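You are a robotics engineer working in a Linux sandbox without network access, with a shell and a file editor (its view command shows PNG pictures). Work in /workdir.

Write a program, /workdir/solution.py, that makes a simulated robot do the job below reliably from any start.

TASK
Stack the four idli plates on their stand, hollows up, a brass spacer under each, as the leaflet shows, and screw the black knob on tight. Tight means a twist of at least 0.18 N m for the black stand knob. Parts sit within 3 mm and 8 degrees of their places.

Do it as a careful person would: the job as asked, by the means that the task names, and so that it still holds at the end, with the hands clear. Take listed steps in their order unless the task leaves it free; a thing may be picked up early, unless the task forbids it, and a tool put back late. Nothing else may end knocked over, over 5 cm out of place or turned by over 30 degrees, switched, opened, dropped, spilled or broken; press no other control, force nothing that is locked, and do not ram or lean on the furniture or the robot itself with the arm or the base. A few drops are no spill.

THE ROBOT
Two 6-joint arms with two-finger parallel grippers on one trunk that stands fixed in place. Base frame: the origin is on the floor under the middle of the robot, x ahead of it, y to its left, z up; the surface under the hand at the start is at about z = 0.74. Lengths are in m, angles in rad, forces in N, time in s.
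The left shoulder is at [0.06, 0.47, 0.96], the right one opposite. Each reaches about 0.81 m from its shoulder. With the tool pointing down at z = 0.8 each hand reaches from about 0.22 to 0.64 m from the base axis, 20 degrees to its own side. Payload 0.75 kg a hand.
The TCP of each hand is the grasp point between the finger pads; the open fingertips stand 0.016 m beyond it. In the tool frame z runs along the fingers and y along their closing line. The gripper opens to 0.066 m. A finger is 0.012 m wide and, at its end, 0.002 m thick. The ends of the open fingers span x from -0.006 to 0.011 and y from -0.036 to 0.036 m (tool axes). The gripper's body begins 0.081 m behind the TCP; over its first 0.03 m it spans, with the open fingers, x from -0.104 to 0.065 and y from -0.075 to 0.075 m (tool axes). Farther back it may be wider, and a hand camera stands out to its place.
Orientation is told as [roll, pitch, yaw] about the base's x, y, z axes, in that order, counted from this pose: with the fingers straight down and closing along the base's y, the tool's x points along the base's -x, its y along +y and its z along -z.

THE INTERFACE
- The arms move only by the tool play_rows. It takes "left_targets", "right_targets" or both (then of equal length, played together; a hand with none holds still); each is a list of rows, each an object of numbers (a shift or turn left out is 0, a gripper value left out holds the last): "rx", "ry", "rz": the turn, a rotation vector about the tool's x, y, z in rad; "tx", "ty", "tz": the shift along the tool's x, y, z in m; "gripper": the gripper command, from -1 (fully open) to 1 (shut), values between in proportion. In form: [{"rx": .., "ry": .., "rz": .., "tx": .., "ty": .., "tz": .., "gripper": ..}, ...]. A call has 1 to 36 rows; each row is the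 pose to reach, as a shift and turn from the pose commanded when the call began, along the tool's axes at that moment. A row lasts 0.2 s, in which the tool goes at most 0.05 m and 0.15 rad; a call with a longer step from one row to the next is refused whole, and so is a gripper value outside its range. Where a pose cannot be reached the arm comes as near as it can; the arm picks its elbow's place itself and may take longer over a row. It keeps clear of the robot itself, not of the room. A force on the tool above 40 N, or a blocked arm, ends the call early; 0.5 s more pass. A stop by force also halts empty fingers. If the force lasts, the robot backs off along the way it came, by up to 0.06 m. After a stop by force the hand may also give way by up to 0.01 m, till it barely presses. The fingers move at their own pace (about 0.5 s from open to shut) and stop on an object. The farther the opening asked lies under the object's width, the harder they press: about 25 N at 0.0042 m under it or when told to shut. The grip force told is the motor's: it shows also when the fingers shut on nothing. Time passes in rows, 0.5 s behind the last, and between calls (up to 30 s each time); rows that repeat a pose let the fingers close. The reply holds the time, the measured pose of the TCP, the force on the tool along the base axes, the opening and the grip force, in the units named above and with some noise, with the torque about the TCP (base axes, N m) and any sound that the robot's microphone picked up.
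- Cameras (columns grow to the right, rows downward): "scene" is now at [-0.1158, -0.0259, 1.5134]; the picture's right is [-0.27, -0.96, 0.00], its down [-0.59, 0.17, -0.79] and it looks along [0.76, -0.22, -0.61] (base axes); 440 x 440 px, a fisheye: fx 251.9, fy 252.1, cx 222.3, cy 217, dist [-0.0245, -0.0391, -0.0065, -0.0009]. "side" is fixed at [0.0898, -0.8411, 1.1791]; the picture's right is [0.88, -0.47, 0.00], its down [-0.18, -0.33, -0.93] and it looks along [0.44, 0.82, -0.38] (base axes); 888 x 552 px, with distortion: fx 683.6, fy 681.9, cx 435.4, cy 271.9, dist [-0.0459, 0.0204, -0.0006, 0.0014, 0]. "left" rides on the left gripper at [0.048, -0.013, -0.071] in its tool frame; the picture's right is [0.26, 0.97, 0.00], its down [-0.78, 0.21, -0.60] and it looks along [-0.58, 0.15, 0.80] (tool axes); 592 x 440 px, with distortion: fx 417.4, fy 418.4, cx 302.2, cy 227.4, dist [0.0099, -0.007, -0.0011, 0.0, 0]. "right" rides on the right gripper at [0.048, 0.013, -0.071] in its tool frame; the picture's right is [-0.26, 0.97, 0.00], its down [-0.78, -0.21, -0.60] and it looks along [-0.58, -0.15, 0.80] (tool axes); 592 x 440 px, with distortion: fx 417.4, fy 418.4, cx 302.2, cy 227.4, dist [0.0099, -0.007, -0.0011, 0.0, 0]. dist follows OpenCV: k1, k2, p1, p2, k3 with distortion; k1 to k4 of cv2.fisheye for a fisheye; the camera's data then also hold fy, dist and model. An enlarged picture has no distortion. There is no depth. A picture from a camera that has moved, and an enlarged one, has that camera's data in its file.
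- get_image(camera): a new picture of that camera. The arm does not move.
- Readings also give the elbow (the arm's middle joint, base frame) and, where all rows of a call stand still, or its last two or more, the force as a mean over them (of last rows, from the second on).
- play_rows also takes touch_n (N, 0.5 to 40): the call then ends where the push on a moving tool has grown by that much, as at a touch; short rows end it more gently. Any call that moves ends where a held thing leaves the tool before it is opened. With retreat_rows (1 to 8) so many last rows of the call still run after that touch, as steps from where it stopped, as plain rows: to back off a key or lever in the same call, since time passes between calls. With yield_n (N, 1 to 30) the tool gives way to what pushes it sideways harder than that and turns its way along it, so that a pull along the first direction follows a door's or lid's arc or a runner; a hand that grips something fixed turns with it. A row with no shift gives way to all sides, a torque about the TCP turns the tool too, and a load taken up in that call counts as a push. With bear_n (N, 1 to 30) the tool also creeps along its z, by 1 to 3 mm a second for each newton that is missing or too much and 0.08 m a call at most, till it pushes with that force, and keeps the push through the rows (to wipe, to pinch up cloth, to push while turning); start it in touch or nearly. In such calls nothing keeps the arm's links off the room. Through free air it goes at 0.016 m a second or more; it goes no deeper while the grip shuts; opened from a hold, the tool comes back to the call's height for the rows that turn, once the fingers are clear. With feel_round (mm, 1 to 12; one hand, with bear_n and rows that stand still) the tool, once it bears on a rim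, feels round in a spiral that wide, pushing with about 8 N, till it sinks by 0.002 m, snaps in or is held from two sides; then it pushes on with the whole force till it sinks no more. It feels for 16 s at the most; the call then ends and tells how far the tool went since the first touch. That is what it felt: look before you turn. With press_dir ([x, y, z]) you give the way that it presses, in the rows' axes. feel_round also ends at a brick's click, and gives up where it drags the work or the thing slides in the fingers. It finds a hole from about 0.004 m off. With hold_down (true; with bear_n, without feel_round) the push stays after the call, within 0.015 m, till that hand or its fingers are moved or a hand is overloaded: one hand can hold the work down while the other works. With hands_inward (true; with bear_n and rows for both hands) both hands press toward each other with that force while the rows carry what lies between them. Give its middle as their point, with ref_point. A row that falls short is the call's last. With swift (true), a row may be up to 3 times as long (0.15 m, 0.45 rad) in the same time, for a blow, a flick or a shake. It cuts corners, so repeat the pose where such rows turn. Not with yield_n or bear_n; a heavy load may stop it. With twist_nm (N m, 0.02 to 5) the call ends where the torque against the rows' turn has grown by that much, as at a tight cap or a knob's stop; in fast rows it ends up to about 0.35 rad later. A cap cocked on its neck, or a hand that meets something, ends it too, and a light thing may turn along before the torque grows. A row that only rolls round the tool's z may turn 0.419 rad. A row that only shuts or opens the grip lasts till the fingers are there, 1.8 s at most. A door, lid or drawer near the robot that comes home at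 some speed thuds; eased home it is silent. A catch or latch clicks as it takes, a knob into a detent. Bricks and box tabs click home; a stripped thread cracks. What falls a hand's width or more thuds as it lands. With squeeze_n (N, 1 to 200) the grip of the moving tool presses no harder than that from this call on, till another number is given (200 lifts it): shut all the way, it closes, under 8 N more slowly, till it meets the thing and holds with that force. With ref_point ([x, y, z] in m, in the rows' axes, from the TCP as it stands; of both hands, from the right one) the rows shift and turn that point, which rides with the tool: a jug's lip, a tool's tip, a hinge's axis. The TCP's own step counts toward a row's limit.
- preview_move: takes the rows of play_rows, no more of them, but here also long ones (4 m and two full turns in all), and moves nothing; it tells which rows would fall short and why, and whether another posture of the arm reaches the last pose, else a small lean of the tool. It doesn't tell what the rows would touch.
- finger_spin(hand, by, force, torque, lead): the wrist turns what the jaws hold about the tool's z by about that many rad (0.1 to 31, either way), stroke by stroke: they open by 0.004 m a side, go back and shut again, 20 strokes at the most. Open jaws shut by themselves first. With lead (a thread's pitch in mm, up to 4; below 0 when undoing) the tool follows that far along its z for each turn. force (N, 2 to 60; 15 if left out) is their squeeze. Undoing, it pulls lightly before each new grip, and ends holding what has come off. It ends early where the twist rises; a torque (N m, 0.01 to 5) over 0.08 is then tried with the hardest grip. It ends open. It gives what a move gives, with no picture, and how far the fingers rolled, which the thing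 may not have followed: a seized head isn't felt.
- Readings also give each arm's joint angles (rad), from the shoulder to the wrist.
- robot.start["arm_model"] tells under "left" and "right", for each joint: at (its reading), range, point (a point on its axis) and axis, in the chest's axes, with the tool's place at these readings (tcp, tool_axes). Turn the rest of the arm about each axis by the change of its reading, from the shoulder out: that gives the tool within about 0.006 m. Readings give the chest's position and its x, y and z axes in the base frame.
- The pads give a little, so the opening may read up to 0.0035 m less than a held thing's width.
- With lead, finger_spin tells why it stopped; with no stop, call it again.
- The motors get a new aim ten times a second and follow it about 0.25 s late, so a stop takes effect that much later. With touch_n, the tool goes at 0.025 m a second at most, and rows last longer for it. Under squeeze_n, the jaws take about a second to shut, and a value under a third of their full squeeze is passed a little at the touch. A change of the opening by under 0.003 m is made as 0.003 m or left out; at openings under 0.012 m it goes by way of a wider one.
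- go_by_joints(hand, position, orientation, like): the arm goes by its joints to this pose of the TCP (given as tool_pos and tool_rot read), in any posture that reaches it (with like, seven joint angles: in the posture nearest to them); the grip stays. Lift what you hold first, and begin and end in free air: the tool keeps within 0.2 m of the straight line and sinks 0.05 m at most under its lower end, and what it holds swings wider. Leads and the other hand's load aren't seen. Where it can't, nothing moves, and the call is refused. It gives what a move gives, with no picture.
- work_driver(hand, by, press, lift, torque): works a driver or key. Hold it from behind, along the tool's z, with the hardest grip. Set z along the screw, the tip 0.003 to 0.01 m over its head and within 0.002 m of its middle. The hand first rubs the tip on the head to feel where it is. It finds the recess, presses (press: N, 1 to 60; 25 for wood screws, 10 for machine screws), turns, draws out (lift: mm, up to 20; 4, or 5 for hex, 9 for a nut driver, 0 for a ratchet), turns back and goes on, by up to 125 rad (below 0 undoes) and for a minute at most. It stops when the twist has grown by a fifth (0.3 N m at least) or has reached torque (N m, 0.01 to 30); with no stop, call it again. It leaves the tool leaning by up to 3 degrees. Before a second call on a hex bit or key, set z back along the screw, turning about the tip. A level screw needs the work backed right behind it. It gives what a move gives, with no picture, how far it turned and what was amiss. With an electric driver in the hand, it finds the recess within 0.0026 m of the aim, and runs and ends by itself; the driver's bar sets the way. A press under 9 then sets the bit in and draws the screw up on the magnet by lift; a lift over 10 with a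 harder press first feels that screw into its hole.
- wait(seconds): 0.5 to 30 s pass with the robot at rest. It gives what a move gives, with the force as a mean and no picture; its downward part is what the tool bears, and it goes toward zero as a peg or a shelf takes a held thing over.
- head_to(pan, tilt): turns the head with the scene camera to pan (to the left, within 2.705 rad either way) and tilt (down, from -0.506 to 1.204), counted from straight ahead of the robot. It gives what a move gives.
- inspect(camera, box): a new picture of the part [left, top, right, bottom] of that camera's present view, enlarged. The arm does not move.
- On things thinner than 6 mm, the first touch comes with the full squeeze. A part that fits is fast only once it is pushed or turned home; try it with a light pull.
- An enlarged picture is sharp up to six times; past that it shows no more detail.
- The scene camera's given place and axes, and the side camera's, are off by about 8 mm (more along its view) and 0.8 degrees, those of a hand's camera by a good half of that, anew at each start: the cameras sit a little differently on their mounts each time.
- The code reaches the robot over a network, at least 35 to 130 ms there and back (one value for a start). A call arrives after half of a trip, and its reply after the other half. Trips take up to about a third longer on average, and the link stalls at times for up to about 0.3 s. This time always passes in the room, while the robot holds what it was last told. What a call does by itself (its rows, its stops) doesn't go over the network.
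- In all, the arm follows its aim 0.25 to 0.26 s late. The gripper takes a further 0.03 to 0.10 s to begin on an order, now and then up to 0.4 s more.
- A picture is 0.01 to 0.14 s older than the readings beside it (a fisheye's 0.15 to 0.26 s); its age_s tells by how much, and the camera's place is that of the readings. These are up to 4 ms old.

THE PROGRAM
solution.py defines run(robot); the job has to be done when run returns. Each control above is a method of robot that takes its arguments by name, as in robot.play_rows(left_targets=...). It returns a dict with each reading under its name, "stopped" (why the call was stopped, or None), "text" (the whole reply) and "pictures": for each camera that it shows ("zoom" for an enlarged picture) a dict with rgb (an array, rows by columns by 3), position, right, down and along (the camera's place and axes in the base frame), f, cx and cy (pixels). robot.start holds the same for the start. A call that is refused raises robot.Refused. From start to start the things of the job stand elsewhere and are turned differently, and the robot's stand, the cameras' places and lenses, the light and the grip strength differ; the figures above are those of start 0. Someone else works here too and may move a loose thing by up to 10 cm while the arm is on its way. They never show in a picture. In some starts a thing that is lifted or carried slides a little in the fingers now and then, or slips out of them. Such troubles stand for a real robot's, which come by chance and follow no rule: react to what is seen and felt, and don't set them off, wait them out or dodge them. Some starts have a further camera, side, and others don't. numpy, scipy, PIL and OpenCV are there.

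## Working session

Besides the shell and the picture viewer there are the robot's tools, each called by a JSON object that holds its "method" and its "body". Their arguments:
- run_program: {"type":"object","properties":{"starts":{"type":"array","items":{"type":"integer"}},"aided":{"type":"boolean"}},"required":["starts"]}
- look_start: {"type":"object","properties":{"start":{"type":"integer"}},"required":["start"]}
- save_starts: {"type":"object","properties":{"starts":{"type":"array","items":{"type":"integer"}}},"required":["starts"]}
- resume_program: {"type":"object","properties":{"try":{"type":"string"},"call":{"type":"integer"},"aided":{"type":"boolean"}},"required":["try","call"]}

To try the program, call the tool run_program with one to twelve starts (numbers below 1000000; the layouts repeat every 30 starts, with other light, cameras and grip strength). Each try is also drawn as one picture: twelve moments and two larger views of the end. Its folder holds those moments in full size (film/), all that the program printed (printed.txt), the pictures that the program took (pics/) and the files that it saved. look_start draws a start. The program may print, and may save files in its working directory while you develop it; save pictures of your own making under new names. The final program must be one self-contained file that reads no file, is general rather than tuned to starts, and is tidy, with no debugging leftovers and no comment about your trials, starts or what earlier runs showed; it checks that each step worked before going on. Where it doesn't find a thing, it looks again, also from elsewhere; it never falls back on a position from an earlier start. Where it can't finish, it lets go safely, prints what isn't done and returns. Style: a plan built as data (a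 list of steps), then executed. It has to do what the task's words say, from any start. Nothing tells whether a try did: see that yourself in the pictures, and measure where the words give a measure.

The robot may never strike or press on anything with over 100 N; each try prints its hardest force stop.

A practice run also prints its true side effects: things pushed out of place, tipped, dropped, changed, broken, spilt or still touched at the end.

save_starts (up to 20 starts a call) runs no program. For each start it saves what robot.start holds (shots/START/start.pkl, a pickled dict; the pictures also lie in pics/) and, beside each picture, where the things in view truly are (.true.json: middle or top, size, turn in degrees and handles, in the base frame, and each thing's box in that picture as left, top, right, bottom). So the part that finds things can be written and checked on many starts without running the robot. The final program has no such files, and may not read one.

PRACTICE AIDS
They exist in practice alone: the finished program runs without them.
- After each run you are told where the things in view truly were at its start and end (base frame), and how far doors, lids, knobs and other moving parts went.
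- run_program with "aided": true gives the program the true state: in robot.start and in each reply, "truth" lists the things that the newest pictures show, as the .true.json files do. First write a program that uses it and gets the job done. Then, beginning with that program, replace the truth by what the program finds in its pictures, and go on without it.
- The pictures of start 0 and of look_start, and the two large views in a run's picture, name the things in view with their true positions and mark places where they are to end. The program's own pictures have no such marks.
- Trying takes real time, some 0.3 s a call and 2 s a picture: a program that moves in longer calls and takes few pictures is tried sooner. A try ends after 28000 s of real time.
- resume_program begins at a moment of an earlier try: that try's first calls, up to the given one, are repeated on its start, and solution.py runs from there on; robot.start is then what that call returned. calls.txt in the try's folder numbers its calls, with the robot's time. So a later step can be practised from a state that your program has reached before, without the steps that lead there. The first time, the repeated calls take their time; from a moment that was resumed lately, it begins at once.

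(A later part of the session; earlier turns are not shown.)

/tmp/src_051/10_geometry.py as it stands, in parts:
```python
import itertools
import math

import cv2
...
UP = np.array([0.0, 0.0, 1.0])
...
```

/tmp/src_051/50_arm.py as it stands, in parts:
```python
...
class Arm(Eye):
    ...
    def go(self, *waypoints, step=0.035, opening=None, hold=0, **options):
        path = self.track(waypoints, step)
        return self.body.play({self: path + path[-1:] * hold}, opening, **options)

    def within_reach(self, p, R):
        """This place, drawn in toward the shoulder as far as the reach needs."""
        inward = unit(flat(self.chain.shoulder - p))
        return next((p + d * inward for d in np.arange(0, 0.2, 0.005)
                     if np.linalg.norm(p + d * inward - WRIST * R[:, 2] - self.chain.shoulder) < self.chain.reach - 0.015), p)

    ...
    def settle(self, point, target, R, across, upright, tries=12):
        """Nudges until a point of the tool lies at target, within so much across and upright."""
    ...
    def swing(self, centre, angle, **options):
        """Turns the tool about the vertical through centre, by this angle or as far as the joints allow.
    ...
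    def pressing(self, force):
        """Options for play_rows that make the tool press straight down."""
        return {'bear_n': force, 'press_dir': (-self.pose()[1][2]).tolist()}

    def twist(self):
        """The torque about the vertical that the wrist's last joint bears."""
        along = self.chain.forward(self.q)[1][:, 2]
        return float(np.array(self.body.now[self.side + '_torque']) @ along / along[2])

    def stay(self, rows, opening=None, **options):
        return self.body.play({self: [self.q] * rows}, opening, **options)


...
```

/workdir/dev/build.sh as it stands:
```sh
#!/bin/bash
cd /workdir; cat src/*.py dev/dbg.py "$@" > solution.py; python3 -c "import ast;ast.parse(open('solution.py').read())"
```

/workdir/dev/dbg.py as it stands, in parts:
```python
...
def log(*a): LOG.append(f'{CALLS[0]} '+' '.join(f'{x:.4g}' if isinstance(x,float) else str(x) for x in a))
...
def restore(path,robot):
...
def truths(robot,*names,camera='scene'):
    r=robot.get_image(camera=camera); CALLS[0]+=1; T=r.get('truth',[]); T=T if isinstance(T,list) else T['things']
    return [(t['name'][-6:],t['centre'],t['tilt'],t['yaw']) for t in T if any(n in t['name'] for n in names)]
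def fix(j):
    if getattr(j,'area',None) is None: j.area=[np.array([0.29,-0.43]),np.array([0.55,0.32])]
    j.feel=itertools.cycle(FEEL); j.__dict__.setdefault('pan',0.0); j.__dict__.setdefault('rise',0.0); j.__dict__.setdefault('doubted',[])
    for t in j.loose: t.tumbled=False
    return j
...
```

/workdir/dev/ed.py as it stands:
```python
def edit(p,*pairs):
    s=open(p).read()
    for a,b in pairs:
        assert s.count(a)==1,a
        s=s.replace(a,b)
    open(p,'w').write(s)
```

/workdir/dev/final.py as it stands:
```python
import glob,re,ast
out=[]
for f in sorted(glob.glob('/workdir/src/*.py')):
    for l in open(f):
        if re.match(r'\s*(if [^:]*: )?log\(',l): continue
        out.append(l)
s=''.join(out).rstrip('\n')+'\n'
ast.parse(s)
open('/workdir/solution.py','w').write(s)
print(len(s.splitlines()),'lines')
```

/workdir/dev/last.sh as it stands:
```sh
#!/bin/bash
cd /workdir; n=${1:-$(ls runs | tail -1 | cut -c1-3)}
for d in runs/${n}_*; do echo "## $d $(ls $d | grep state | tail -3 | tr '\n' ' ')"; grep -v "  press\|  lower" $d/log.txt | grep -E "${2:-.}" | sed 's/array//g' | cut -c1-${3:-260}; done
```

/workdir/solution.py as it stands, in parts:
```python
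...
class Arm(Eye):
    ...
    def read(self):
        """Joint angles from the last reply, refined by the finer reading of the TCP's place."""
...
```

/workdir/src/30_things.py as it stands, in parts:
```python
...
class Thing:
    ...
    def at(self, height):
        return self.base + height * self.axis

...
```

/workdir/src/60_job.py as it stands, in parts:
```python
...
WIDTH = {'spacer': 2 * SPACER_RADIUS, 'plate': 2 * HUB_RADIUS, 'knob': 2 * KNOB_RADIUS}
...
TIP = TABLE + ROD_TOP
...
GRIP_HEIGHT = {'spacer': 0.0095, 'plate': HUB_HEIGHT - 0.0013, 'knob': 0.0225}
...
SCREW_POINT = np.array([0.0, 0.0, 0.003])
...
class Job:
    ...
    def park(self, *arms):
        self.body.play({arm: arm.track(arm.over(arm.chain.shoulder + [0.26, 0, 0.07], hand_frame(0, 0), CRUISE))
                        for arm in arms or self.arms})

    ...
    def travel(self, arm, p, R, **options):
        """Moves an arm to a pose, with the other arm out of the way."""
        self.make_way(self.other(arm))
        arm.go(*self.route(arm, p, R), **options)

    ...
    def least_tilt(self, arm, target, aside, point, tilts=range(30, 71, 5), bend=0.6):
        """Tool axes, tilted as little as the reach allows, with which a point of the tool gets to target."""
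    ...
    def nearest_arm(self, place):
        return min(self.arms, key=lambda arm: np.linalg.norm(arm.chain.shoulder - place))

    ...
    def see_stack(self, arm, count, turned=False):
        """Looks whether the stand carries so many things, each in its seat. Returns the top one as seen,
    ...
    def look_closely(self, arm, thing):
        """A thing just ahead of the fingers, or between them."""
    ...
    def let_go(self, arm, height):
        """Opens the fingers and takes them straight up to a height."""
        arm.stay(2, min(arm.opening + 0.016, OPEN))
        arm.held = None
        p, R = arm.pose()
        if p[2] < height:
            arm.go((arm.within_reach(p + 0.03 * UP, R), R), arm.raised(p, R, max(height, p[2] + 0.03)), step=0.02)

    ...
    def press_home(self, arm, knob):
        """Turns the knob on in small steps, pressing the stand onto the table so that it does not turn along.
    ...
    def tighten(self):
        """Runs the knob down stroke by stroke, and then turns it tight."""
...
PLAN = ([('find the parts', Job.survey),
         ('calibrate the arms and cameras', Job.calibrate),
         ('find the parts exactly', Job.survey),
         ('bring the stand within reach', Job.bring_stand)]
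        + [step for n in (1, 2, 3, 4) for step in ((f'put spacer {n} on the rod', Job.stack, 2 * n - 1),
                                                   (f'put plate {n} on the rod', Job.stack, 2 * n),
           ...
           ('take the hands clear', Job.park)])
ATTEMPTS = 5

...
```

{"method": "run_program", "body": {"starts": [93,94,95,96,97,98,99,100,101,102], "aided": true}}

```text
start 93: the program ran to its end; ended at 652 s after 555 calls; force stops 0; side effects: none; picture: runs/058_start93/film.png
truly, at the start (base frame, m): idli stand foot middle [0.425, 0.085, 0.83], turned 127.0 degrees; brass spacer middle [0.31, 0.305, 0.751], turned -89.0 degrees; idli plate middle [0.347, 0.442, 0.755], turned -89.0 degrees; brass spacer middle [0.295, -0.125, 0.751], turned -90.0 degrees; idli plate middle [0.334, -0.262, 0.755], turned -65.0 degrees; brass spacer middle [0.37, 0.306, 0.751], turned -89.0 degrees; idli plate middle [0.543, 0.433, 0.755], turned 107.0 degrees; brass spacer middle [0.344, -0.115, 0.751], turned 61.0 degrees; idli plate middle [0.508, -0.19, 0.755], turned -15.0 degrees; black stand knob middle [0.49, -0.375, 0.754], turned -170.0 degrees; green drying tray middle [0.433, 0.402, 0.746], turned -89.0 degrees; orange drying tray middle [0.42, -0.22, 0.746], turned -90.0 degrees; idli stand leaflet middle [0.73, 0.08, 0.873], turned -90.0 degrees
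truly, at the end (base frame, m): idli stand foot middle [0.297, -0.005, 0.83], turned 28.0 degrees; brass spacer middle [0.296, -0.005, 0.839], turned -168.0 degrees; idli plate middle [0.297, -0.005, 0.858], turned 151.0 degrees; brass spacer middle [0.297, -0.005, 0.763], turned -144.0 degrees; idli plate middle [0.297, -0.004, 0.782], turned -89.0 degrees; brass spacer middle [0.296, -0.005, 0.877], turned -175.0 degrees; idli plate middle [0.296, -0.005, 0.896], turned -29.0 degrees; brass spacer middle [0.296, -0.004, 0.801], turned -63.0 degrees; idli plate middle [0.296, -0.005, 0.82], turned -29.0 degrees; black stand knob middle [0.297, -0.005, 0.922], turned -152.0 degrees; green drying tray middle [0.433, 0.402, 0.746], turned -89.0 degrees; orange drying tray middle [0.42, -0.22, 0.746], turned -90.0 degrees; yellow napkin middle [0.611, -0.509, 0.746], its own corners [[0.537, -0.508, 0.741], [0.434, -0.604, 0.742], [0.621, -0.447, 0.742], [0.805, -0.443, 0.749]], 54% lying open
The knob is tight: the wrist read 0.41 N m.
Done.

start 94: the program ran to its end; ended at 648 s after 606 calls; force stops 0; side effects: none; picture: runs/058_start94/film.png
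truly, at the start (base frame, m): idli stand foot middle [0.52, -0.128, 0.83], turned 126.0 degrees; brass spacer middle [0.381, 0.08, 0.751], turned -89.0 degrees; idli plate middle [0.417, 0.218, 0.755], turned -89.0 degrees; brass spacer middle [0.392, -0.312, 0.751], turned -92.0 degrees; idli plate middle [0.426, -0.45, 0.755], turned -67.0 degrees; brass spacer middle [0.441, 0.082, 0.751], turned -89.0 degrees; idli plate middle [0.593, 0.149, 0.755], turned -39.0 degrees; brass spacer middle [0.452, -0.314, 0.751], turned -92.0 degrees; idli plate middle [0.602, -0.384, 0.755], turned -17.0 degrees; black stand knob middle [0.565, -0.511, 0.758], turned -92.0 degrees; green drying tray middle [0.504, 0.178, 0.746], turned -89.0 degrees; orange drying tray middle [0.513, -0.411, 0.746], turned -92.0 degrees
truly, at the end (base frame, m): idli stand foot middle [0.36, -0.054, 0.83], turned -81.0 degrees; brass spacer middle [0.36, -0.054, 0.839], turned 85.0 degrees; idli plate middle [0.36, -0.053, 0.858], turned 62.0 degrees; brass spacer middle [0.36, -0.054, 0.763], turned 137.0 degrees; idli plate middle [0.36, -0.053, 0.782], turned -179.0 degrees; brass spacer middle [0.36, -0.054, 0.877], turned 70.0 degrees; idli plate middle [0.36, -0.054, 0.896], turned 121.0 degrees; brass spacer middle [0.36, -0.053, 0.801], turned 132.0 degrees; idli plate middle [0.36, -0.053, 0.82], turned 122.0 degrees; black stand knob middle [0.36, -0.054, 0.922], turned 173.0 degrees; orange drying tray middle [0.513, -0.411, 0.746], turned -92.0 degrees; green drying tray middle [0.504, 0.178, 0.746], turned -89.0 degrees
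The knob is tight: the wrist read 0.39 N m.
Done.

start 95: the program ran to its end; ended at 651 s after 567 calls; force stops 0; side effects: none; picture: runs/058_start95/film.png
truly, at the start (base frame, m): idli stand foot middle [0.498, -0.015, 0.83], turned 161.0 degrees; brass spacer middle [0.295, 0.178, 0.751], turned -88.0 degrees; idli plate middle [0.328, 0.317, 0.755], turned -88.0 degrees; brass spacer middle [0.285, -0.228, 0.751], turned -91.0 degrees; idli plate middle [0.322, -0.365, 0.755], turned -66.0 degrees; brass spacer middle [0.355, 0.181, 0.751], turned -88.0 degrees; idli plate middle [0.576, 0.31, 0.756], turned 20.0 degrees; brass spacer middle [0.345, -0.229, 0.751], turned -91.0 degrees; idli plate middle [0.497, -0.296, 0.755], turned -16.0 degrees; black stand knob middle [0.463, -0.423, 0.758], turned -91.0 degrees; orange drying tray middle [0.409, -0.324, 0.746], turned -91.0 degrees; green drying tray middle [0.416, 0.278, 0.746], turned -88.0 degrees
truly, at the end (base frame, m): idli stand foot middle [0.359, -0.051, 0.83], turned -56.0 degrees; brass spacer middle [0.359, -0.051, 0.839], turned 105.0 degrees; idli plate middle [0.36, -0.05, 0.858], turned -82.0 degrees; brass spacer middle [0.359, -0.051, 0.763], turned 107.0 degrees; idli plate middle [0.359, -0.05, 0.782], turned 157.0 degrees; brass spacer middle [0.359, -0.05, 0.877], turned 78.0 degrees; idli plate middle [0.359, -0.05, 0.896], turned 97.0 degrees; brass spacer middle [0.359, -0.051, 0.801], turned 80.0 degrees; idli plate middle [0.359, -0.051, 0.82], turned 97.0 degrees; black stand knob middle [0.359, -0.051, 0.922], turned 158.0 degrees; orange drying tray middle [0.409, -0.324, 0.746], turned -91.0 degrees; green drying tray middle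 [0.414, 0.278, 0.746], turned -87.0 degrees; yellow napkin middle [0.611, -0.609, 0.746], its own corners [[0.537, -0.608, 0.741], [0.434, -0.704, 0.742], [0.621, -0.547, 0.742], [0.805, -0.543, 0.749]], 54% lying open
Trouble in the step "put plate 3 on the rod": the plate has slid in the fingers
Trouble in the step "put plate 3 on the rod": stopped in row 1 (left hand): the held thing left the tool; the commanded pose is now the measured one
The knob is tight: the wrist read 0.41 N m.
Done.

start 96: the program ran to its end; ended at 627 s after 540 calls; force stops 0; side effects: none; picture: runs/058_start96/film.png
truly, at the start (base frame, m): idli stand foot middle [0.519, 0.027, 0.83], turned 1.0 degrees; brass spacer middle [0.43, 0.244, 0.751], turned -89.0 degrees; idli plate middle [0.467, 0.382, 0.755], turned -89.0 degrees; brass spacer middle [0.445, -0.175, 0.751], turned -14.0 degrees; idli plate middle [0.476, -0.313, 0.755], turned -60.0 degrees; brass spacer middle [0.49, 0.245, 0.751], turned -89.0 degrees; idli plate middle [0.642, 0.313, 0.755], turned -39.0 degrees; brass spacer middle [0.494, -0.166, 0.751], turned 77.0 degrees; idli plate middle [0.644, -0.227, 0.755], turned -10.0 degrees; black stand knob middle [0.621, -0.357, 0.758], turned -85.0 degrees; green drying tray middle [0.553, 0.341, 0.746], turned -89.0 degrees
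truly, at the end (base frame, m): idli stand foot middle [0.421, -0.056, 0.83], turned -141.0 degrees; brass spacer middle [0.421, -0.055, 0.839], turned 142.0 degrees; idli plate middle [0.421, -0.055, 0.858], turned -28.0 degrees; brass spacer middle [0.421, -0.056, 0.763], turned -174.0 degrees; idli plate middle [0.421, -0.056, 0.782], turned -147.0 degrees; brass spacer middle [0.421, -0.055, 0.877], turned 132.0 degrees; idli plate middle [0.421, -0.055, 0.896], turned 152.0 degrees; brass spacer middle [0.421, -0.055, 0.801], turned -84.0 degrees; idli plate middle [0.42, -0.055, 0.82], turned -87.0 degrees; black stand knob middle [0.421, -0.056, 0.922], turned -122.0 degrees; green drying tray middle [0.553, 0.341, 0.746], turned -89.0 degrees; orange drying tray middle [0.559, -0.264, 0.746], turned -85.0 degrees
The knob is tight: the wrist read 0.39 N m.
Done.

start 97: the program ran to its end; ended at 730 s after 673 calls; force stops 0; side effects: none; picture: runs/058_start97/film.png
truly, at the start (base frame, m): idli stand foot middle [0.569, -0.093, 0.83], turned 173.0 degrees; brass spacer middle [0.325, 0.152, 0.751], turned -90.0 degrees; idli plate middle [0.365, 0.289, 0.755], turned -90.0 degrees; brass spacer middle [0.341, -0.265, 0.751], turned -89.0 degrees; idli plate middle [0.381, -0.402, 0.755], turned -64.0 degrees; brass spacer middle [0.385, 0.152, 0.751], turned -90.0 degrees; idli plate middle [0.538, 0.216, 0.755], turned -40.0 degrees; brass spacer middle [0.401, -0.264, 0.751], turned -89.0 degrees; idli plate middle [0.554, -0.327, 0.755], turned -14.0 degrees; black stand knob middle [0.523, -0.456, 0.758], turned -89.0 degrees; orange drying tray middle [0.467, -0.359, 0.746], turned -89.0 degrees; green drying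 tray middle [0.45, 0.247, 0.746], turned -90.0 degrees
truly, at the end (base frame, m): idli stand foot middle [0.372, -0.048, 0.83], turned 93.0 degrees; brass spacer middle [0.373, -0.047, 0.801], turned -127.0 degrees; idli plate middle [0.372, -0.047, 0.858], turned 60.0 degrees; brass spacer middle [0.372, -0.048, 0.763], turned -98.0 degrees; idli plate middle [0.372, -0.048, 0.782], turned -60.0 degrees; brass spacer middle [0.372, -0.048, 0.877], turned -145.0 degrees; idli plate middle [0.372, -0.048, 0.896], turned -122.0 degrees; brass spacer middle [0.373, -0.048, 0.839], turned -43.0 degrees; idli plate middle [0.373, -0.048, 0.82], turned 1.0 degrees; black stand knob middle [0.372, -0.048, 0.922], turned -43.0 degrees; orange drying tray middle [0.466, -0.354, 0.746], turned -90.0 degrees; green drying tray middle [0.45, 0.247, 0.746], turned -90.0 degrees
Trouble in the step "put plate 1 on the rod": stopped in row 17 (right hand): the held thing left the tool; the commanded pose is now the measured one
Trouble in the step "put plate 2 on the rod": stopped in row 5 (right hand): the held thing left the tool; the commanded pose is now the measured one
The knob is tight: the wrist read 0.40 N m.
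Done.

start 98: the program ran to its end; ended at 620 s after 565 calls; force stops 0; side effects: none; picture: runs/058_start98/film.png
truly, at the start (base frame, m): idli stand foot middle [0.465, -0.01, 0.83], turned 145.0 degrees; brass spacer middle [0.288, 0.204, 0.751], turned -93.0 degrees; idli plate middle [0.334, 0.339, 0.755], turned -93.0 degrees; brass spacer middle [0.295, -0.225, 0.751], turned -90.0 degrees; idli plate middle [0.334, -0.362, 0.755], turned -65.0 degrees; brass spacer middle [0.348, 0.201, 0.751], turned -93.0 degrees; idli plate middle [0.525, 0.234, 0.756], turned 4.0 degrees; brass spacer middle [0.355, -0.225, 0.751], turned -90.0 degrees; idli plate middle [0.508, -0.29, 0.755], turned -15.0 degrees; black stand knob middle [0.475, -0.418, 0.758], turned -90.0 degrees; orange drying tray middle [0.42, -0.32, 0.746], turned -90.0 degrees; green drying tray middle [0.418, 0.292, 0.746], turned -93.0 degrees
truly, at the end (base frame, m): idli stand foot middle [0.365, -0.057, 0.83], turned -86.0 degrees; brass spacer middle [0.365, -0.056, 0.839], turned 74.0 degrees; idli plate middle [0.365, -0.057, 0.858], turned -97.0 degrees; brass spacer middle [0.365, -0.057, 0.763], turned 95.0 degrees; idli plate middle [0.365, -0.057, 0.782], turned 143.0 degrees; brass spacer middle [0.365, -0.056, 0.877], turned 56.0 degrees; idli plate middle [0.365, -0.057, 0.896], turned 83.0 degrees; brass spacer middle [0.365, -0.057, 0.801], turned 89.0 degrees; idli plate middle [0.365, -0.056, 0.82], turned 83.0 degrees; black stand knob middle [0.365, -0.057, 0.922], turned 149.0 degrees; orange drying tray middle [0.42, -0.32, 0.746], turned -90.0 degrees; green drying tray middle [0.418, 0.292, 0.746], turned -93.0 degrees; yellow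 napkin middle [0.611, -0.61, 0.746], its own corners [[0.536, -0.608, 0.741], [0.434, -0.704, 0.742], [0.621, -0.548, 0.742], [0.805, -0.543, 0.749]], 54% lying open
The knob is tight: the wrist read 0.36 N m.
Done.

start 99: the program ran to its end; ended at 674 s after 581 calls; force stops 0; side effects: none; picture: runs/058_start99/film.png
truly, at the start (base frame, m): idli stand foot middle [0.401, 0.101, 0.83], turned 48.0 degrees; brass spacer middle [0.292, 0.285, 0.751], turned -92.0 degrees; idli plate middle [0.335, 0.42, 0.755], turned -92.0 degrees; brass spacer middle [0.295, -0.175, 0.751], turned -90.0 degrees; idli plate middle [0.334, -0.312, 0.755], turned -65.0 degrees; brass spacer middle [0.352, 0.283, 0.751], turned -92.0 degrees; idli plate middle [0.523, 0.393, 0.755], turned 99.0 degrees; brass spacer middle [0.355, -0.175, 0.751], turned -90.0 degrees; idli plate middle [0.508, -0.24, 0.755], turned -15.0 degrees; black stand knob middle [0.475, -0.368, 0.758], turned -90.0 degrees; green drying tray middle [0.42, 0.376, 0.746], turned -92.0 degrees; orange drying tray middle [0.42, -0.27, 0.746], turned -90.0 degrees; idli stand leaflet middle [0.733, 0.045, 0.873], turned -90.0 degrees
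truly, at the end (base frame, m): idli stand foot middle [0.322, -0.018, 0.83], turned -62.0 degrees; brass spacer middle [0.323, -0.018, 0.839], turned 175.0 degrees; idli plate middle [0.322, -0.018, 0.858], turned 154.0 degrees; brass spacer middle [0.322, -0.018, 0.763], turned -135.0 degrees; idli plate middle [0.323, -0.018, 0.782], turned -87.0 degrees; brass spacer middle [0.322, -0.018, 0.877], turned -174.0 degrees; idli plate middle [0.323, -0.018, 0.896], turned -28.0 degrees; brass spacer middle [0.323, -0.018, 0.801], turned -138.0 degrees; idli plate middle [0.322, -0.019, 0.82], turned -27.0 degrees; black stand knob middle [0.322, -0.018, 0.922], turned -77.0 degrees; green drying tray middle [0.42, 0.376, 0.746], turned -92.0 degrees; orange drying tray middle [0.42, -0.27, 0.746], turned -90.0 degrees; yellow napkin middle [0.611, -0.559, 0.746], its own corners [[0.537, -0.558, 0.741], [0.434, -0.654, 0.742], [0.621, -0.497, 0.742], [0.805, -0.493, 0.749]], 54% lying open
Trouble in the step "bring the stand within reach": stopped in row 6 (left hand): the held thing left the tool; the commanded pose is now the measured one
The knob is tight: the wrist read 0.37 N m.
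Done.

start 100: the program ran to its end; ended at 707 s after 610 calls; force stops 0; side effects: none; picture: runs/058_start100/film.png
truly, at the start (base frame, m): idli stand foot middle [0.475, -0.063, 0.83], turned 115.0 degrees; brass spacer middle [0.307, 0.161, 0.751], turned -91.0 degrees; idli plate middle [0.349, 0.298, 0.755], turned -91.0 degrees; brass spacer middle [0.292, -0.234, 0.751], turned -88.0 degrees; idli plate middle [0.337, -0.37, 0.755], turned -63.0 degrees; brass spacer middle [0.367, 0.16, 0.751], turned -91.0 degrees; idli plate middle [0.534, 0.316, 0.755], turned -100.0 degrees; brass spacer middle [0.352, -0.232, 0.751], turned -88.0 degrees; idli plate middle [0.508, -0.29, 0.755], turned -13.0 degrees; black stand knob middle [0.48, -0.419, 0.758], turned -88.0 degrees; orange drying tray middle [0.421, -0.324, 0.746], turned -88.0 degrees; green drying tray middle [0.434, 0.254, 0.746], turned -91.0 degrees; idli stand leaflet middle [0.732, -0.026, 0.873], turned -89.0 degrees
truly, at the end (base frame, m): idli stand foot middle [0.353, -0.044, 0.83], turned -24.0 degrees; brass spacer middle [0.353, -0.044, 0.839], turned 172.0 degrees; idli plate middle [0.353, -0.044, 0.858], turned -12.0 degrees; brass spacer middle [0.352, -0.043, 0.763], turned 179.0 degrees; idli plate middle [0.353, -0.043, 0.782], turned -130.0 degrees; brass spacer middle [0.353, -0.044, 0.877], turned 154.0 degrees; idli plate middle [0.353, -0.044, 0.896], turned 49.0 degrees; brass spacer middle [0.353, -0.044, 0.801], turned -174.0 degrees; idli plate middle [0.353, -0.043, 0.82], turned -71.0 degrees; black stand knob middle [0.353, -0.044, 0.922], turned -118.0 degrees; orange drying tray middle [0.421, -0.324, 0.746], turned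 -88.0 degrees; green drying tray middle [0.434, 0.254, 0.746], turned -91.0 degrees; yellow napkin middle [0.611, -0.61, 0.746], its own corners [[0.536, -0.608, 0.741], [0.434, -0.704, 0.742], [0.621, -0.548, 0.742], [0.805, -0.543, 0.749]], 54% lying open
The knob is tight: the wrist read 0.38 N m.
Done.

start 101: the program ran to its end; ended at 702 s after 603 calls; force stops 0; side effects: none; picture: runs/058_start101/film.png
truly, at the start (base frame, m): idli stand foot middle [0.521, 0.006, 0.83], turned -111.0 degrees; brass spacer middle [0.33, 0.234, 0.751], turned -89.0 degrees; idli plate middle [0.368, 0.372, 0.755], turned -89.0 degrees; brass spacer middle [0.352, -0.184, 0.751], turned -94.0 degrees; idli plate middle [0.381, -0.323, 0.755], turned -69.0 degrees; brass spacer middle [0.39, 0.235, 0.751], turned -89.0 degrees; idli plate middle [0.542, 0.302, 0.755], turned -39.0 degrees; brass spacer middle [0.412, -0.188, 0.751], turned -94.0 degrees; idli plate middle [0.56, -0.265, 0.755], turned -19.0 degrees; black stand knob middle [0.517, -0.39, 0.758], turned -94.0 degrees; orange drying tray middle [0.47, -0.288, 0.746], turned -94.0 degrees; green drying tray middle [0.454, 0.331, 0.746], turned -89.0 degrees
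truly, at the end (base frame, m): idli stand foot middle [0.338, -0.037, 0.83], turned 23.0 degrees; brass spacer middle [0.338, -0.037, 0.839], turned 75.0 degrees; idli plate middle [0.339, -0.037, 0.858], turned -94.0 degrees; brass spacer middle [0.338, -0.038, 0.763], turned 89.0 degrees; idli plate middle [0.339, -0.038, 0.782], turned 147.0 degrees; brass spacer middle [0.339, -0.037, 0.877], turned 47.0 degrees; idli plate middle [0.339, -0.038, 0.896], turned 86.0 degrees; brass spacer middle [0.338, -0.038, 0.801], turned 95.0 degrees; idli plate middle [0.338, -0.037, 0.82], turned -153.0 degrees; black stand knob middle [0.338, -0.037, 0.922], turned 151.0 degrees; green drying tray middle [0.454, 0.331, 0.746], turned -89.0 degrees; orange drying tray middle [0.47, -0.288, 0.746], turned -94.0 degrees
The knob is tight: the wrist read 0.40 N m.
Done.

start 102: the program ran to its end; ended at 607 s after 548 calls; force stops 0; side effects: none; picture: runs/058_start102/film.png
truly, at the start (base frame, m): idli stand foot middle [0.438, -0.038, 0.83], turned 90.0 degrees; brass spacer middle [0.297, 0.106, 0.751], turned -87.0 degrees; idli plate middle [0.329, 0.244, 0.755], turned -87.0 degrees; brass spacer middle [0.291, -0.274, 0.751], turned -92.0 degrees; idli plate middle [0.324, -0.413, 0.755], turned -67.0 degrees; brass spacer middle [0.356, 0.108, 0.751], turned -87.0 degrees; idli plate middle [0.506, 0.18, 0.755], turned -37.0 degrees; brass spacer middle [0.351, -0.277, 0.751], turned -92.0 degrees; idli plate middle [0.501, -0.348, 0.755], turned -17.0 degrees; black stand knob middle [0.469, -0.495, 0.758], turned 157.0 degrees; orange drying tray middle [0.412, -0.374, 0.746], turned -92.0 degrees; green drying tray middle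 [0.417, 0.206, 0.746], turned -87.0 degrees
truly, at the end (base frame, m): idli stand foot middle [0.38, -0.046, 0.83], turned 6.0 degrees; brass spacer middle [0.38, -0.046, 0.839], turned -121.0 degrees; idli plate middle [0.38, -0.046, 0.858], turned 64.0 degrees; brass spacer middle [0.38, -0.046, 0.763], turned -113.0 degrees; idli plate middle [0.38, -0.046, 0.782], turned -55.0 degrees; brass spacer middle [0.38, -0.046, 0.877], turned -139.0 degrees; idli plate middle [0.38, -0.046, 0.896], turned -116.0 degrees; brass spacer middle [0.379, -0.045, 0.801], turned -104.0 degrees; idli plate middle [0.38, -0.046, 0.82], turned -115.0 degrees; black stand knob middle [0.38, -0.046, 0.922], turned -167.0 degrees; orange drying tray middle [0.412, -0.374, 0.746], turned -92.0 degrees; green drying tray middle [0.417, 0.206, 0.746], turned -87.0 degrees; yellow napkin middle [0.611, -0.659, 0.746], its own corners [[0.537, -0.658, 0.741], [0.434, -0.754, 0.742], [0.621, -0.597, 0.742], [0.805, -0.593, 0.749]], 54% lying open
The knob is tight: the wrist read 0.41 N m.
Done.
```

```bash
cd /workdir; dev/last.sh 058 "TROU|VERD|Trace|STOPPED .*force" 220; cp -r src /tmp/src_058
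```

```text
## runs/058_start100 state_0524_17.pkl state_0608_18.pkl state_0610_19.pkl 
524 VERDICT [0.782, 0.82, 0.858, 0.896] stagger [0, -1, 1] [(0.83, 114.0), (0.927, 166.0)] top -172
610 VERDICT [0.782, 0.82, 0.858, 0.896] stagger [-1, -1, 1] [(0.83, -24.0), (0.922, -118.0)] top 49
## runs/058_start101 state_0504_17.pkl state_0601_18.pkl state_0603_19.pkl 
504 VERDICT [0.782, 0.82, 0.858, 0.896] stagger [0, 0, 0] [(0.83, -111.0), (0.927, 160.0)] top -46
603 VERDICT [0.782, 0.82, 0.858, 0.896] stagger [0, -1, 0] [(0.83, 23.0), (0.922, 151.0)] top 86
## runs/058_start102 state_0458_17.pkl state_0546_18.pkl state_0548_19.pkl 
458 VERDICT [0.782, 0.82, 0.858, 0.896] stagger [0, -1, 0] [(0.83, 89.0), (0.927, 61.0)] top -32
548 VERDICT [0.782, 0.82, 0.858, 0.896] stagger [0, -1, 0] [(0.83, 6.0), (0.922, -167.0)] top -116
## runs/058_start93 state_0470_17.pkl state_0553_18.pkl state_0555_19.pkl 
470 VERDICT [0.782, 0.82, 0.858, 0.896] stagger [0, 1, 0] [(0.83, 126.0), (0.927, 88.0)] top 71
555 VERDICT [0.782, 0.82, 0.858, 0.896] stagger [0, 0, 0] [(0.83, 28.0), (0.922, -152.0)] top -29
## runs/058_start94 state_0510_17.pkl state_0604_18.pkl state_0606_19.pkl 
510 VERDICT [0.782, 0.82, 0.858, 0.896] stagger [0, 1, -1] [(0.83, 127.0), (0.927, 169.0)] top -30
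606 VERDICT [0.782, 0.82, 0.858, 0.896] stagger [1, 0, -1] [(0.83, -81.0), (0.922, 173.0)] top 121
## runs/058_start95 state_0473_17.pkl state_0565_18.pkl state_0567_19.pkl 
320 TROUBLE put plate 3 on the rod the plate has slid in the fingers 
321 TROUBLE put plate 3 on the rod stopped in row 1 (left hand): the held thing left the tool; the commanded pose is now the measured one 
473 VERDICT [0.782, 0.82, 0.858, 0.896] stagger [0, 1, -1] [(0.83, 162.0), (0.927, 164.0)] top -44
567 VERDICT [0.782, 0.82, 0.858, 0.896] stagger [0, 1, -1] [(0.83, -56.0), (0.922, 158.0)] top 97
## runs/058_start96 state_0453_17.pkl state_0538_18.pkl state_0540_19.pkl 
453 VERDICT [0.782, 0.82, 0.858, 0.896] stagger [0, -1, 1] [(0.83, 0.0), (0.928, -150.0)] top -63
540 VERDICT [0.782, 0.82, 0.858, 0.896] stagger [0, -1, 0] [(0.83, -141.0), (0.922, -122.0)] top 152
## runs/058_start97 state_0590_17.pkl state_0671_18.pkl state_0673_19.pkl 
136 TROUBLE put plate 1 on the rod stopped in row 17 (right hand): the held thing left the tool; the commanded pose is now the measured one 
295 TROUBLE put plate 2 on the rod stopped in row 5 (right hand): the held thing left the tool; the commanded pose is now the measured one 
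590 VERDICT [0.782, 0.82, 0.858, 0.896] stagger [0, -1, -1] [(0.83, 172.0), (0.927, 169.0)] top -42
673 VERDICT [0.782, 0.82, 0.858, 0.896] stagger [1, -1, -2] [(0.83, 93.0), (0.922, -43.0)] top -122
## runs/058_start98 state_0458_17.pkl state_0563_18.pkl state_0565_19.pkl 
458 VERDICT [0.782, 0.82, 0.858, 0.896] stagger [1, -1, 1] [(0.83, 146.0), (0.927, 163.0)] top -42
565 VERDICT [0.782, 0.82, 0.858, 0.896] stagger [0, 0, 0] [(0.83, -86.0), (0.922, 149.0)] top 83
## runs/058_start99 state_0480_17.pkl state_0579_18.pkl state_0581_19.pkl 
65 TROUBLE bring the stand within reach stopped in row 6 (left hand): the held thing left the tool; the commanded pose is now the measured one 
480 VERDICT [0.782, 0.82, 0.858, 0.896] stagger [0, 1, -1] [(0.83, 39.0), (0.927, 170.0)] top 75
581 VERDICT [0.782, 0.82, 0.858, 0.896] stagger [0, 1, -2] [(0.83, -62.0), (0.922, -77.0)] top -28
```

View /workdir/runs/058_start97/film.png

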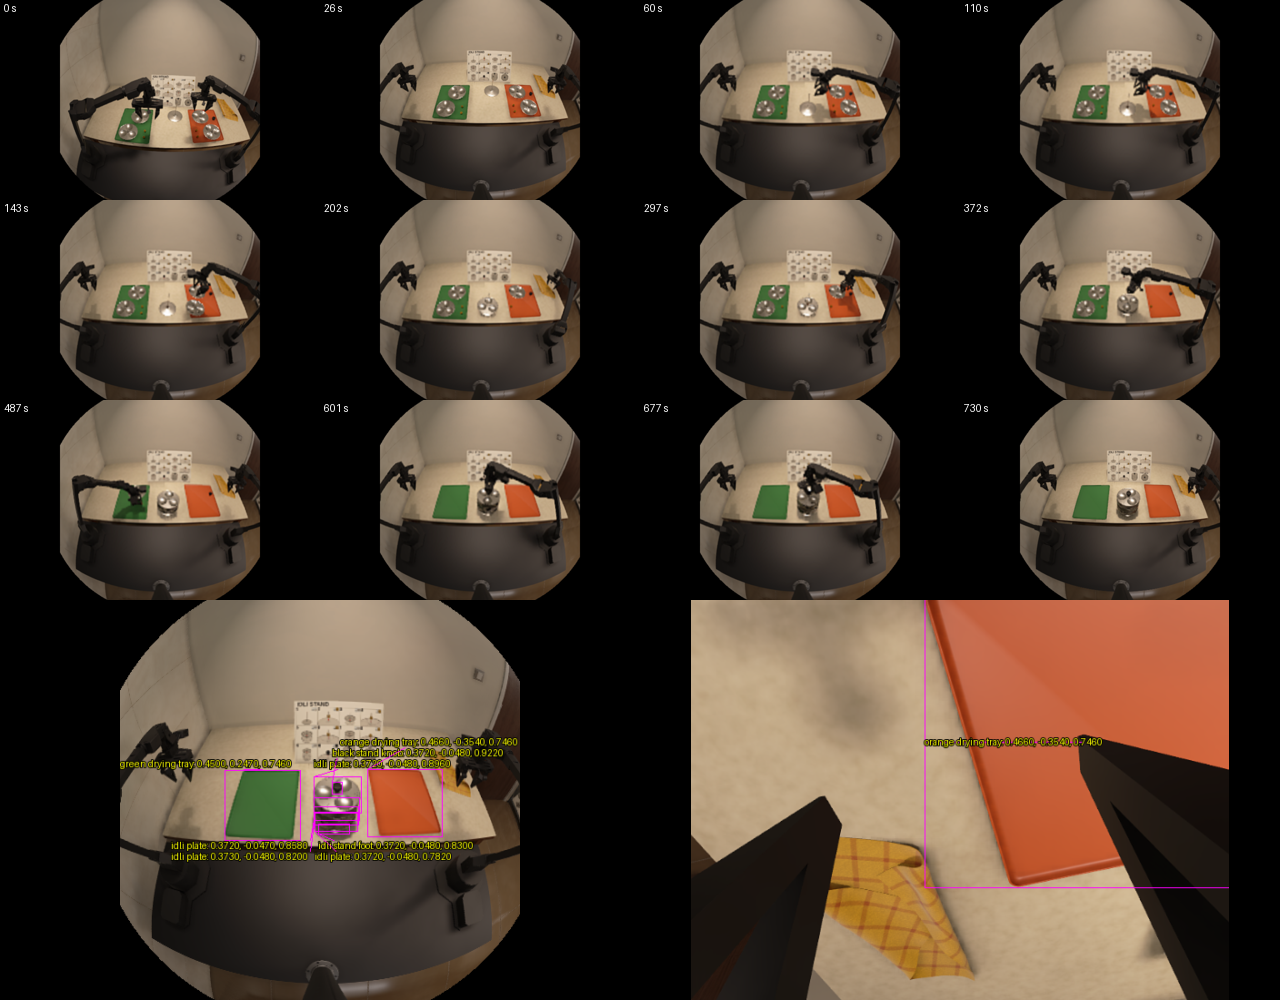

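```bash
cd /workdir; dev/last.sh 058 "twists" 240
```

```text
## runs/058_start100 state_0524_17.pkl state_0608_18.pkl state_0610_19.pkl 
601 twists [0.   0.   0.   0.18 0.23 0.27 0.28 0.3  0.3  0.32 0.38 0.41] -0.1 33.2
## runs/058_start101 state_0504_17.pkl state_0601_18.pkl state_0603_19.pkl 
594 twists [0.   0.   0.   0.13 0.19 0.22 0.24 0.27 0.29 0.31 0.31 0.38 0.4  0.43] -0.5 32.7
## runs/058_start102 state_0458_17.pkl state_0546_18.pkl state_0548_19.pkl 
539 twists [0.   0.   0.   0.18 0.21 0.24 0.22 0.24 0.29 0.28 0.36 0.36 0.41 0.48] -0.2 32.9
## runs/058_start93 state_0470_17.pkl state_0553_18.pkl state_0555_19.pkl 
546 twists [0.   0.   0.   0.17 0.19 0.2  0.22 0.24 0.27 0.32 0.35 0.41 0.44] -0.3 24.8
## runs/058_start94 state_0510_17.pkl state_0604_18.pkl state_0606_19.pkl 
597 twists [0.   0.   0.   0.2  0.21 0.22 0.23 0.29 0.3  0.39 0.41] -0 33.1
## runs/058_start95 state_0473_17.pkl state_0565_18.pkl state_0567_19.pkl 
558 twists [0.   0.   0.   0.18 0.23 0.21 0.27 0.29 0.33 0.32 0.36 0.41 0.44] 0.1 33.1
## runs/058_start96 state_0453_17.pkl state_0538_18.pkl state_0540_19.pkl 
531 twists [0.   0.   0.   0.21 0.21 0.26 0.24 0.29 0.31 0.3  0.39 0.4 ] -0.3 26.1
## runs/058_start97 state_0590_17.pkl state_0671_18.pkl state_0673_19.pkl 
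664 twists [0.   0.   0.   0.2  0.15 0.23 0.24 0.35 0.31 0.4  0.46] 0.1 26.4
## runs/058_start98 state_0458_17.pkl state_0563_18.pkl state_0565_19.pkl 
556 twists [0.   0.   0.   0.16 0.17 0.22 0.24 0.25 0.29 0.27 0.34 0.35 0.36 0.44] -0.4 20.9
## runs/058_start99 state_0480_17.pkl state_0579_18.pkl state_0581_19.pkl 
572 twists [0.   0.   0.   0.13 0.2  0.2  0.25 0.29 0.31 0.35 0.37 0.42] -0.4 33.4
```

```bash
cd /workdir; sed -n '/screw the knob/,$p' runs/058_start98/log.txt | cut -c1-220; tail -60 runs/058_start98/calls.txt | cut -c1-230
```

```text
458 ===== screw the knob tight 475.3
460 top plate [ 0.6 -0.3  1.2] [ 0.11 -0.33] 1.12 12
461 top knob [-0.3 -1.5  6.6] 0.6875
463 close [ 0.5  1.3 -1.1] 0.875 0.22
466 close [-0.8 -0.2 -0. ] 0.8906 0.12
472 stroke [-0.7 -0.4 -6.5] [-0.7 -0.3 -1.6]
473 width 0.0302
477 close [-2.  -0.6 -0.9] 0.9062 0.05
479 stroke [-2.7 -1.  -7.4] [-0.4  0.  -0.5]
480 width 0.0305
484 close [-3.   0.  -0.7] 0.8906 0.07
490 stroke [-5.7 -0.9 -8.1] [ 0.4 -0.8  0.1]
491 width 0.0305
495 close [-1.7 -2.4 -0.9] 0.8281 0.04
497 stroke [-7.4 -3.3 -9. ] [0.1 0.4 0.7]
498 width 0.0302
502 close [-2.2 -0.3 -0.6] 0.875 0.06
506 stroke [-9.6 -3.6 -9.6] [ 0.1  0.5 -0.7]
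507 width 0.0302
511 close [-2.7 -0.4 -0.7] 0.9062 0.06
514 stroke [-12.3  -4.1 -10.4] [-0.3  0.1  0.2]
515 width 0.0302
519 close [-1.6 -1.2 -0.9] 0.8594 0.05
525 stroke [-13.9  -5.3 -11.3] [-0.2 -0.7 -0.4]
526 width 0.0305
530 close [-0.3 -0.7 -0.4] 0.8281 0.04
534 stroke [-14.1  -6.  -11.7] [ 0.1 -0.2 -0.4]
535 width 0.0305
536 STOPPED stopped in row 3 (right hand): the torque grew by the amount asked; the commanded pose is now the measured one
539 close [ 0.1 -0.4 -0.1] 0.8438 0.05
543 stroke [-14.   -6.4 -11.8] [-0.2 -0.6 -0.8]
544 width 0.0305
556 twists [0.   0.   0.   0.16 0.17 0.22 0.24 0.25 0.29 0.27 0.34 0.35 0.36 0.44] -0.4 20.9
562 top plate [-12.9  -4.3   1.1] [ 0.12 -0.32] 5.9 12
563 top knob [-0.9  0.   1. ] 0.6719
563 ===== take the hands clear 617.1
565 VERDICT [0.782, 0.82, 0.858, 0.896] stagger [0, 0, 0] [(0.83, -86.0), (0.922, 149.0)] top 83
506 544.4 s play_rows
507 545.8 s play_rows
508 550.4 s play_rows
509 551.5 s play_rows
510 555.7 s play_rows
511 555.7 s inspect
512 556.5 s play_rows
513 557.3 s play_rows
514 558.0 s play_rows
515 559.4 s play_rows
516 563.6 s play_rows
517 564.8 s play_rows
518 568.9 s play_rows
519 569.0 s inspect
520 569.8 s play_rows
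521 570.5 s play_rows
522 571.3 s play_rows
523 572.0 s play_rows
524 572.8 s play_rows
525 573.5 s play_rows
526 574.9 s play_rows
527 580.3 s play_rows
528 581.4 s play_rows
529 585.6 s play_rows
530 585.6 s inspect
531 586.4 s play_rows
532 587.2 s play_rows
533 588.0 s play_rows
534 588.7 s play_rows
535 590.1 s play_rows
536 591.1 s play_rows
537 592.3 s play_rows
538 593.1 s play_rows
539 593.2 s inspect
540 594.1 s play_rows
541 594.8 s play_rows
542 595.6 s play_rows
543 596.3 s play_rows
544 597.7 s play_rows
545 599.5 s play_rows
546 600.2 s play_rows
547 601.0 s play_rows
548 601.7 s play_rows
549 602.5 s play_rows
550 603.2 s play_rows
551 604.0 s play_rows
552 604.7 s play_rows
553 605.5 s play_rows
554 606.2 s play_rows
555 607.0 s play_rows
556 607.8 s play_rows
557 609.3 s play_rows
558 610.5 s play_rows
559 612.5 s play_rows
560 613.6 s play_rows
561 617.1 s play_rows
562 617.1 s inspect
563 617.2 s inspect
564 619.9 s play_rows
565 619.9 s get_image
```

```bash
cd /workdir; cat > dev/s4.py <<'E'
import glob
@guarded
def run(robot):
    j=fix(restore(glob.glob('/workdir/runs/058_start98/state_0458*')[0],robot))
    old=Job.shut_on; n=[0]
    def shut_on(self,arm,thing):
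        old(self,arm,thing); n[0]+=1
        if n[0] in (2,4):
            log('BASELINE (loose knob)'); self.press_home(arm,thing)
    Job.shut_on=shut_on
    j.tighten(); Job.shut_on=old
    log('K',truths(robot,'knob','foot'))
    arm=j.nearest_arm(j.stand); knob=j.see_stack(arm,j.count)
    grip=knob.at(GRIP_HEIGHT['knob'])
    R=j.least_tilt(arm,grip+0.01*UP,0,SCREW_POINT,(0,15,20,25,30,35,40),0.95)
    j.travel(arm,arm.within_reach(grip+0.03*UP-R@SCREW_POINT,R),R,opening=WIDTH['knob']+0.016)
    knob=j.look_closely(arm,knob); grip=knob.at(GRIP_HEIGHT['knob'])
    arm.go((grip-R@SCREW_POINT,R),step=0.008); arm.settle(SCREW_POINT,grip,R,0.0007,0.002,6)
    j.shut_on(arm,knob); arm.stay(6,**arm.pressing(12)); T=[]
    for k in range(22):
        arm.swing(knob.base,0.06,**arm.pressing(12)); T.append(arm.twist())
    log('UNDO',np.round(T,2))
    j.let_go(arm,TIP+0.06); j.park(); log('K',truths(robot,'knob','foot'))
E
dev/build.sh dev/s4.py
```

```text
(no output)
```

{"method": "resume_program", "body": {"try": "058_start98", "call": 458, "aided": true}}

```text
start 98: the program ran to its end; ended at 668 s after 163 calls; force stops 0; side effects: none; picture: runs/059_start98/film.png
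truly, at the start (base frame, m): idli stand foot middle [0.465, -0.01, 0.83], turned 145.0 degrees; brass spacer middle [0.288, 0.204, 0.751], turned -93.0 degrees; idli plate middle [0.334, 0.339, 0.755], turned -93.0 degrees; brass spacer middle [0.295, -0.225, 0.751], turned -90.0 degrees; idli plate middle [0.334, -0.362, 0.755], turned -65.0 degrees; brass spacer middle [0.348, 0.201, 0.751], turned -93.0 degrees; idli plate middle [0.525, 0.234, 0.756], turned 4.0 degrees; brass spacer middle [0.355, -0.225, 0.751], turned -90.0 degrees; idli plate middle [0.508, -0.29, 0.755], turned -15.0 degrees; black stand knob middle [0.475, -0.418, 0.758], turned -90.0 degrees; orange drying tray middle [0.42, -0.32, 0.746], turned -90.0 degrees; green drying tray middle [0.418, 0.292, 0.746], turned -93.0 degrees
truly, at the end (base frame, m): idli stand foot middle [0.382, -0.049, 0.83], turned -6.0 degrees; brass spacer middle [0.381, -0.049, 0.839], turned 156.0 degrees; idli plate middle [0.382, -0.05, 0.858], turned -15.0 degrees; brass spacer middle [0.382, -0.049, 0.763], turned 175.0 degrees; idli plate middle [0.382, -0.05, 0.782], turned -136.0 degrees; brass spacer middle [0.381, -0.049, 0.877], turned 139.0 degrees; idli plate middle [0.382, -0.049, 0.896], turned 166.0 degrees; brass spacer middle [0.382, -0.049, 0.801], turned 171.0 degrees; idli plate middle [0.381, -0.049, 0.82], turned 165.0 degrees; black stand knob middle [0.382, -0.049, 0.922], turned -59.0 degrees; orange drying tray middle [0.42, -0.32, 0.746], turned -90.0 degrees; green drying tray middle [0.418, 0.292, 0.746], turned -93.0 degrees; yellow napkin middle [0.611, -0.61, 0.746], its own corners [[0.536, -0.608, 0.741], [0.434, -0.704, 0.742], [0.621, -0.548, 0.742], [0.805, -0.543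, 0.749]], 54% lying open
The knob is tight: the wrist read 0.39 N m.
```

```bash
cd /workdir; dev/last.sh 059 "twists|BASEL|UNDO| K |Trace|TROU" 260
```

```text
## runs/059_start98 
481 BASELINE (loose knob)
498 twists [0.   0.   0.   0.01 0.04 0.02 0.04 0.07 0.05 0.07 0.06 0.05 0.02 0.04 0.05 0.04 0.01 0.06 0.03] -0.5 20.6
515 BASELINE (loose knob)
532 twists [0.   0.   0.   0.03 0.04 0.04 0.04 0.06 0.02 0.02 0.04 0.03 0.03 0.01 0.05 0.01 0.07 0.04 0.01] -0.4 21
575 twists [0.   0.   0.   0.19 0.24 0.21 0.26 0.27 0.37 0.36 0.41 0.39] -0.4 21.2
583 K [('d foot', [0.379, -0.052, 0.83], 0, -8.0), ('d knob', [0.379, -0.052, 0.922], 0, -132.0)]
617 UNDO [-0.28 -0.38 -0.32 -0.29 -0.28 -0.25 -0.23 -0.22 -0.2  -0.2  -0.17 -0.15 -0.15 -0.16 -0.14 -0.1  -0.11 -0.13 -0.09 -0.07 -0.08 -0.08]
621 K [('d foot', [0.382, -0.049, 0.83], 0, -6.0), ('d knob', [0.382, -0.049, 0.922], 0, -59.0)]
```

```bash
cd /workdir; python3 - <<'E'
import sys; sys.path.insert(0,'dev')
from ed import edit
edit('src/10_geometry.py',('''import itertools
import math
''','''"""Stacks four idli plates on their stand, a brass spacer under each, and screws the knob tight.

The head's camera finds the parts, and the hands' cameras guide each grip and each landing on the rod.
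The steps are listed in PLAN, at the end. Each one checks its own result; after trouble the robot sets
down what it holds, looks the table over again and starts that step afresh.
"""
import itertools
import math
'''))
edit('src/60_job.py',('ATTEMPTS = 5','ATTEMPTS = 7'))
E
python3 dev/final.py; python3 -m pyflakes solution.py 2>&1 | head; grep -nE "\b(mm|dg|log|traceback|truth|pickle|open)\(" solution.py | head; grep -niE "trial|start [0-9]|earlier|debug|todo|practice" solution.py; awk 'length>135' solution.py | cut -c1-170
python3 - <<'E'
import ast,builtins,collections
src=open('/workdir/solution.py').read(); t=ast.parse(src)
names=collections.Counter(n.id for n in ast.walk(t) if isinstance(n,ast.Name) and isinstance(n.ctx,ast.Load))
attrs=collections.Counter(n.attr for n in ast.walk(t) if isinstance(n,ast.Attribute) and isinstance(n.ctx,ast.Load))
defined=set(dir(builtins))
for n in ast.walk(t):
    if isinstance(n,(ast.FunctionDef,ast.ClassDef)):
        defined.add(n.name)
        if not names[n.name] and not attrs[n.name] and not n.name.startswith('__'): print('unused def',n.name)
    if isinstance(n,ast.Name) and isinstance(n.ctx,ast.Store): defined.add(n.id)
    if isinstance(n,ast.arg): defined.add(n.arg)
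    if isinstance(n,ast.alias): defined.add(n.asname or n.name)
    if isinstance(n,ast.ExceptHandler) and n.name: defined.add(n.name)
print('undefined',[k for k in names if k not in defined])
for n in t.body:
    if isinstance(n,ast.Assign):
        for m in ast.walk(n):
            if isinstance(m,ast.Name) and isinstance(m.ctx,ast.Store) and not names[m.id]: print('unused const',m.id)
for f in ast.walk(t):
    if isinstance(f,ast.FunctionDef):
        L={n.id for n in ast.walk(f) if isinstance(n,ast.Name) and isinstance(n.ctx,ast.Load)}
        S={n.id for n in ast.walk(f) if isinstance(n,ast.Name) and isinstance(n.ctx,ast.Store)}|{a.arg for a in f.args.args}
        u=S-L-{'_','self'}
        if u: print('unused local',f.name,u)
print('attrs never read',{n.attr for n in ast.walk(t) if isinstance(n,ast.Attribute) and isinstance(n.ctx,ast.Store)}-set(attrs))
E
```

```text
1930 lines
python3.13: No module named pyflakes
107:        self.tones = np.log(self.rgb + 40)
108:        self.grey = np.log(self.rgb.mean(2) + 40)
297:    G = cv2.GaussianBlur(np.log(image.mean(2) + 40), (0, 0), sigma)
556:    grey = np.log(view.flattened(tip, half, res, ways.T)[0].mean(2) + 40)
            math.hypot(max(np.linalg.norm((p - back * R[:, 2] - self.stand)[:2]) - radius, 0), max(p[2] - back * R[2, 2] - top, 0)) > size
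            other.seen_height > thing.seen_height and np.linalg.norm(other.base - thing.base) < 1.8 * RADIUS[kind] for other in things)]
            guesses.append(find_tumbled([eye.look(ball(centre, RADIUS[kind] + 0.025))], kind, centre, [0.012, 0.012, 0], *TUMBLES[kind]))
unused def run
undefined []
unused local hub_edges {'view'}
unused local find_outline {'cov'}
attrs never read set()
```

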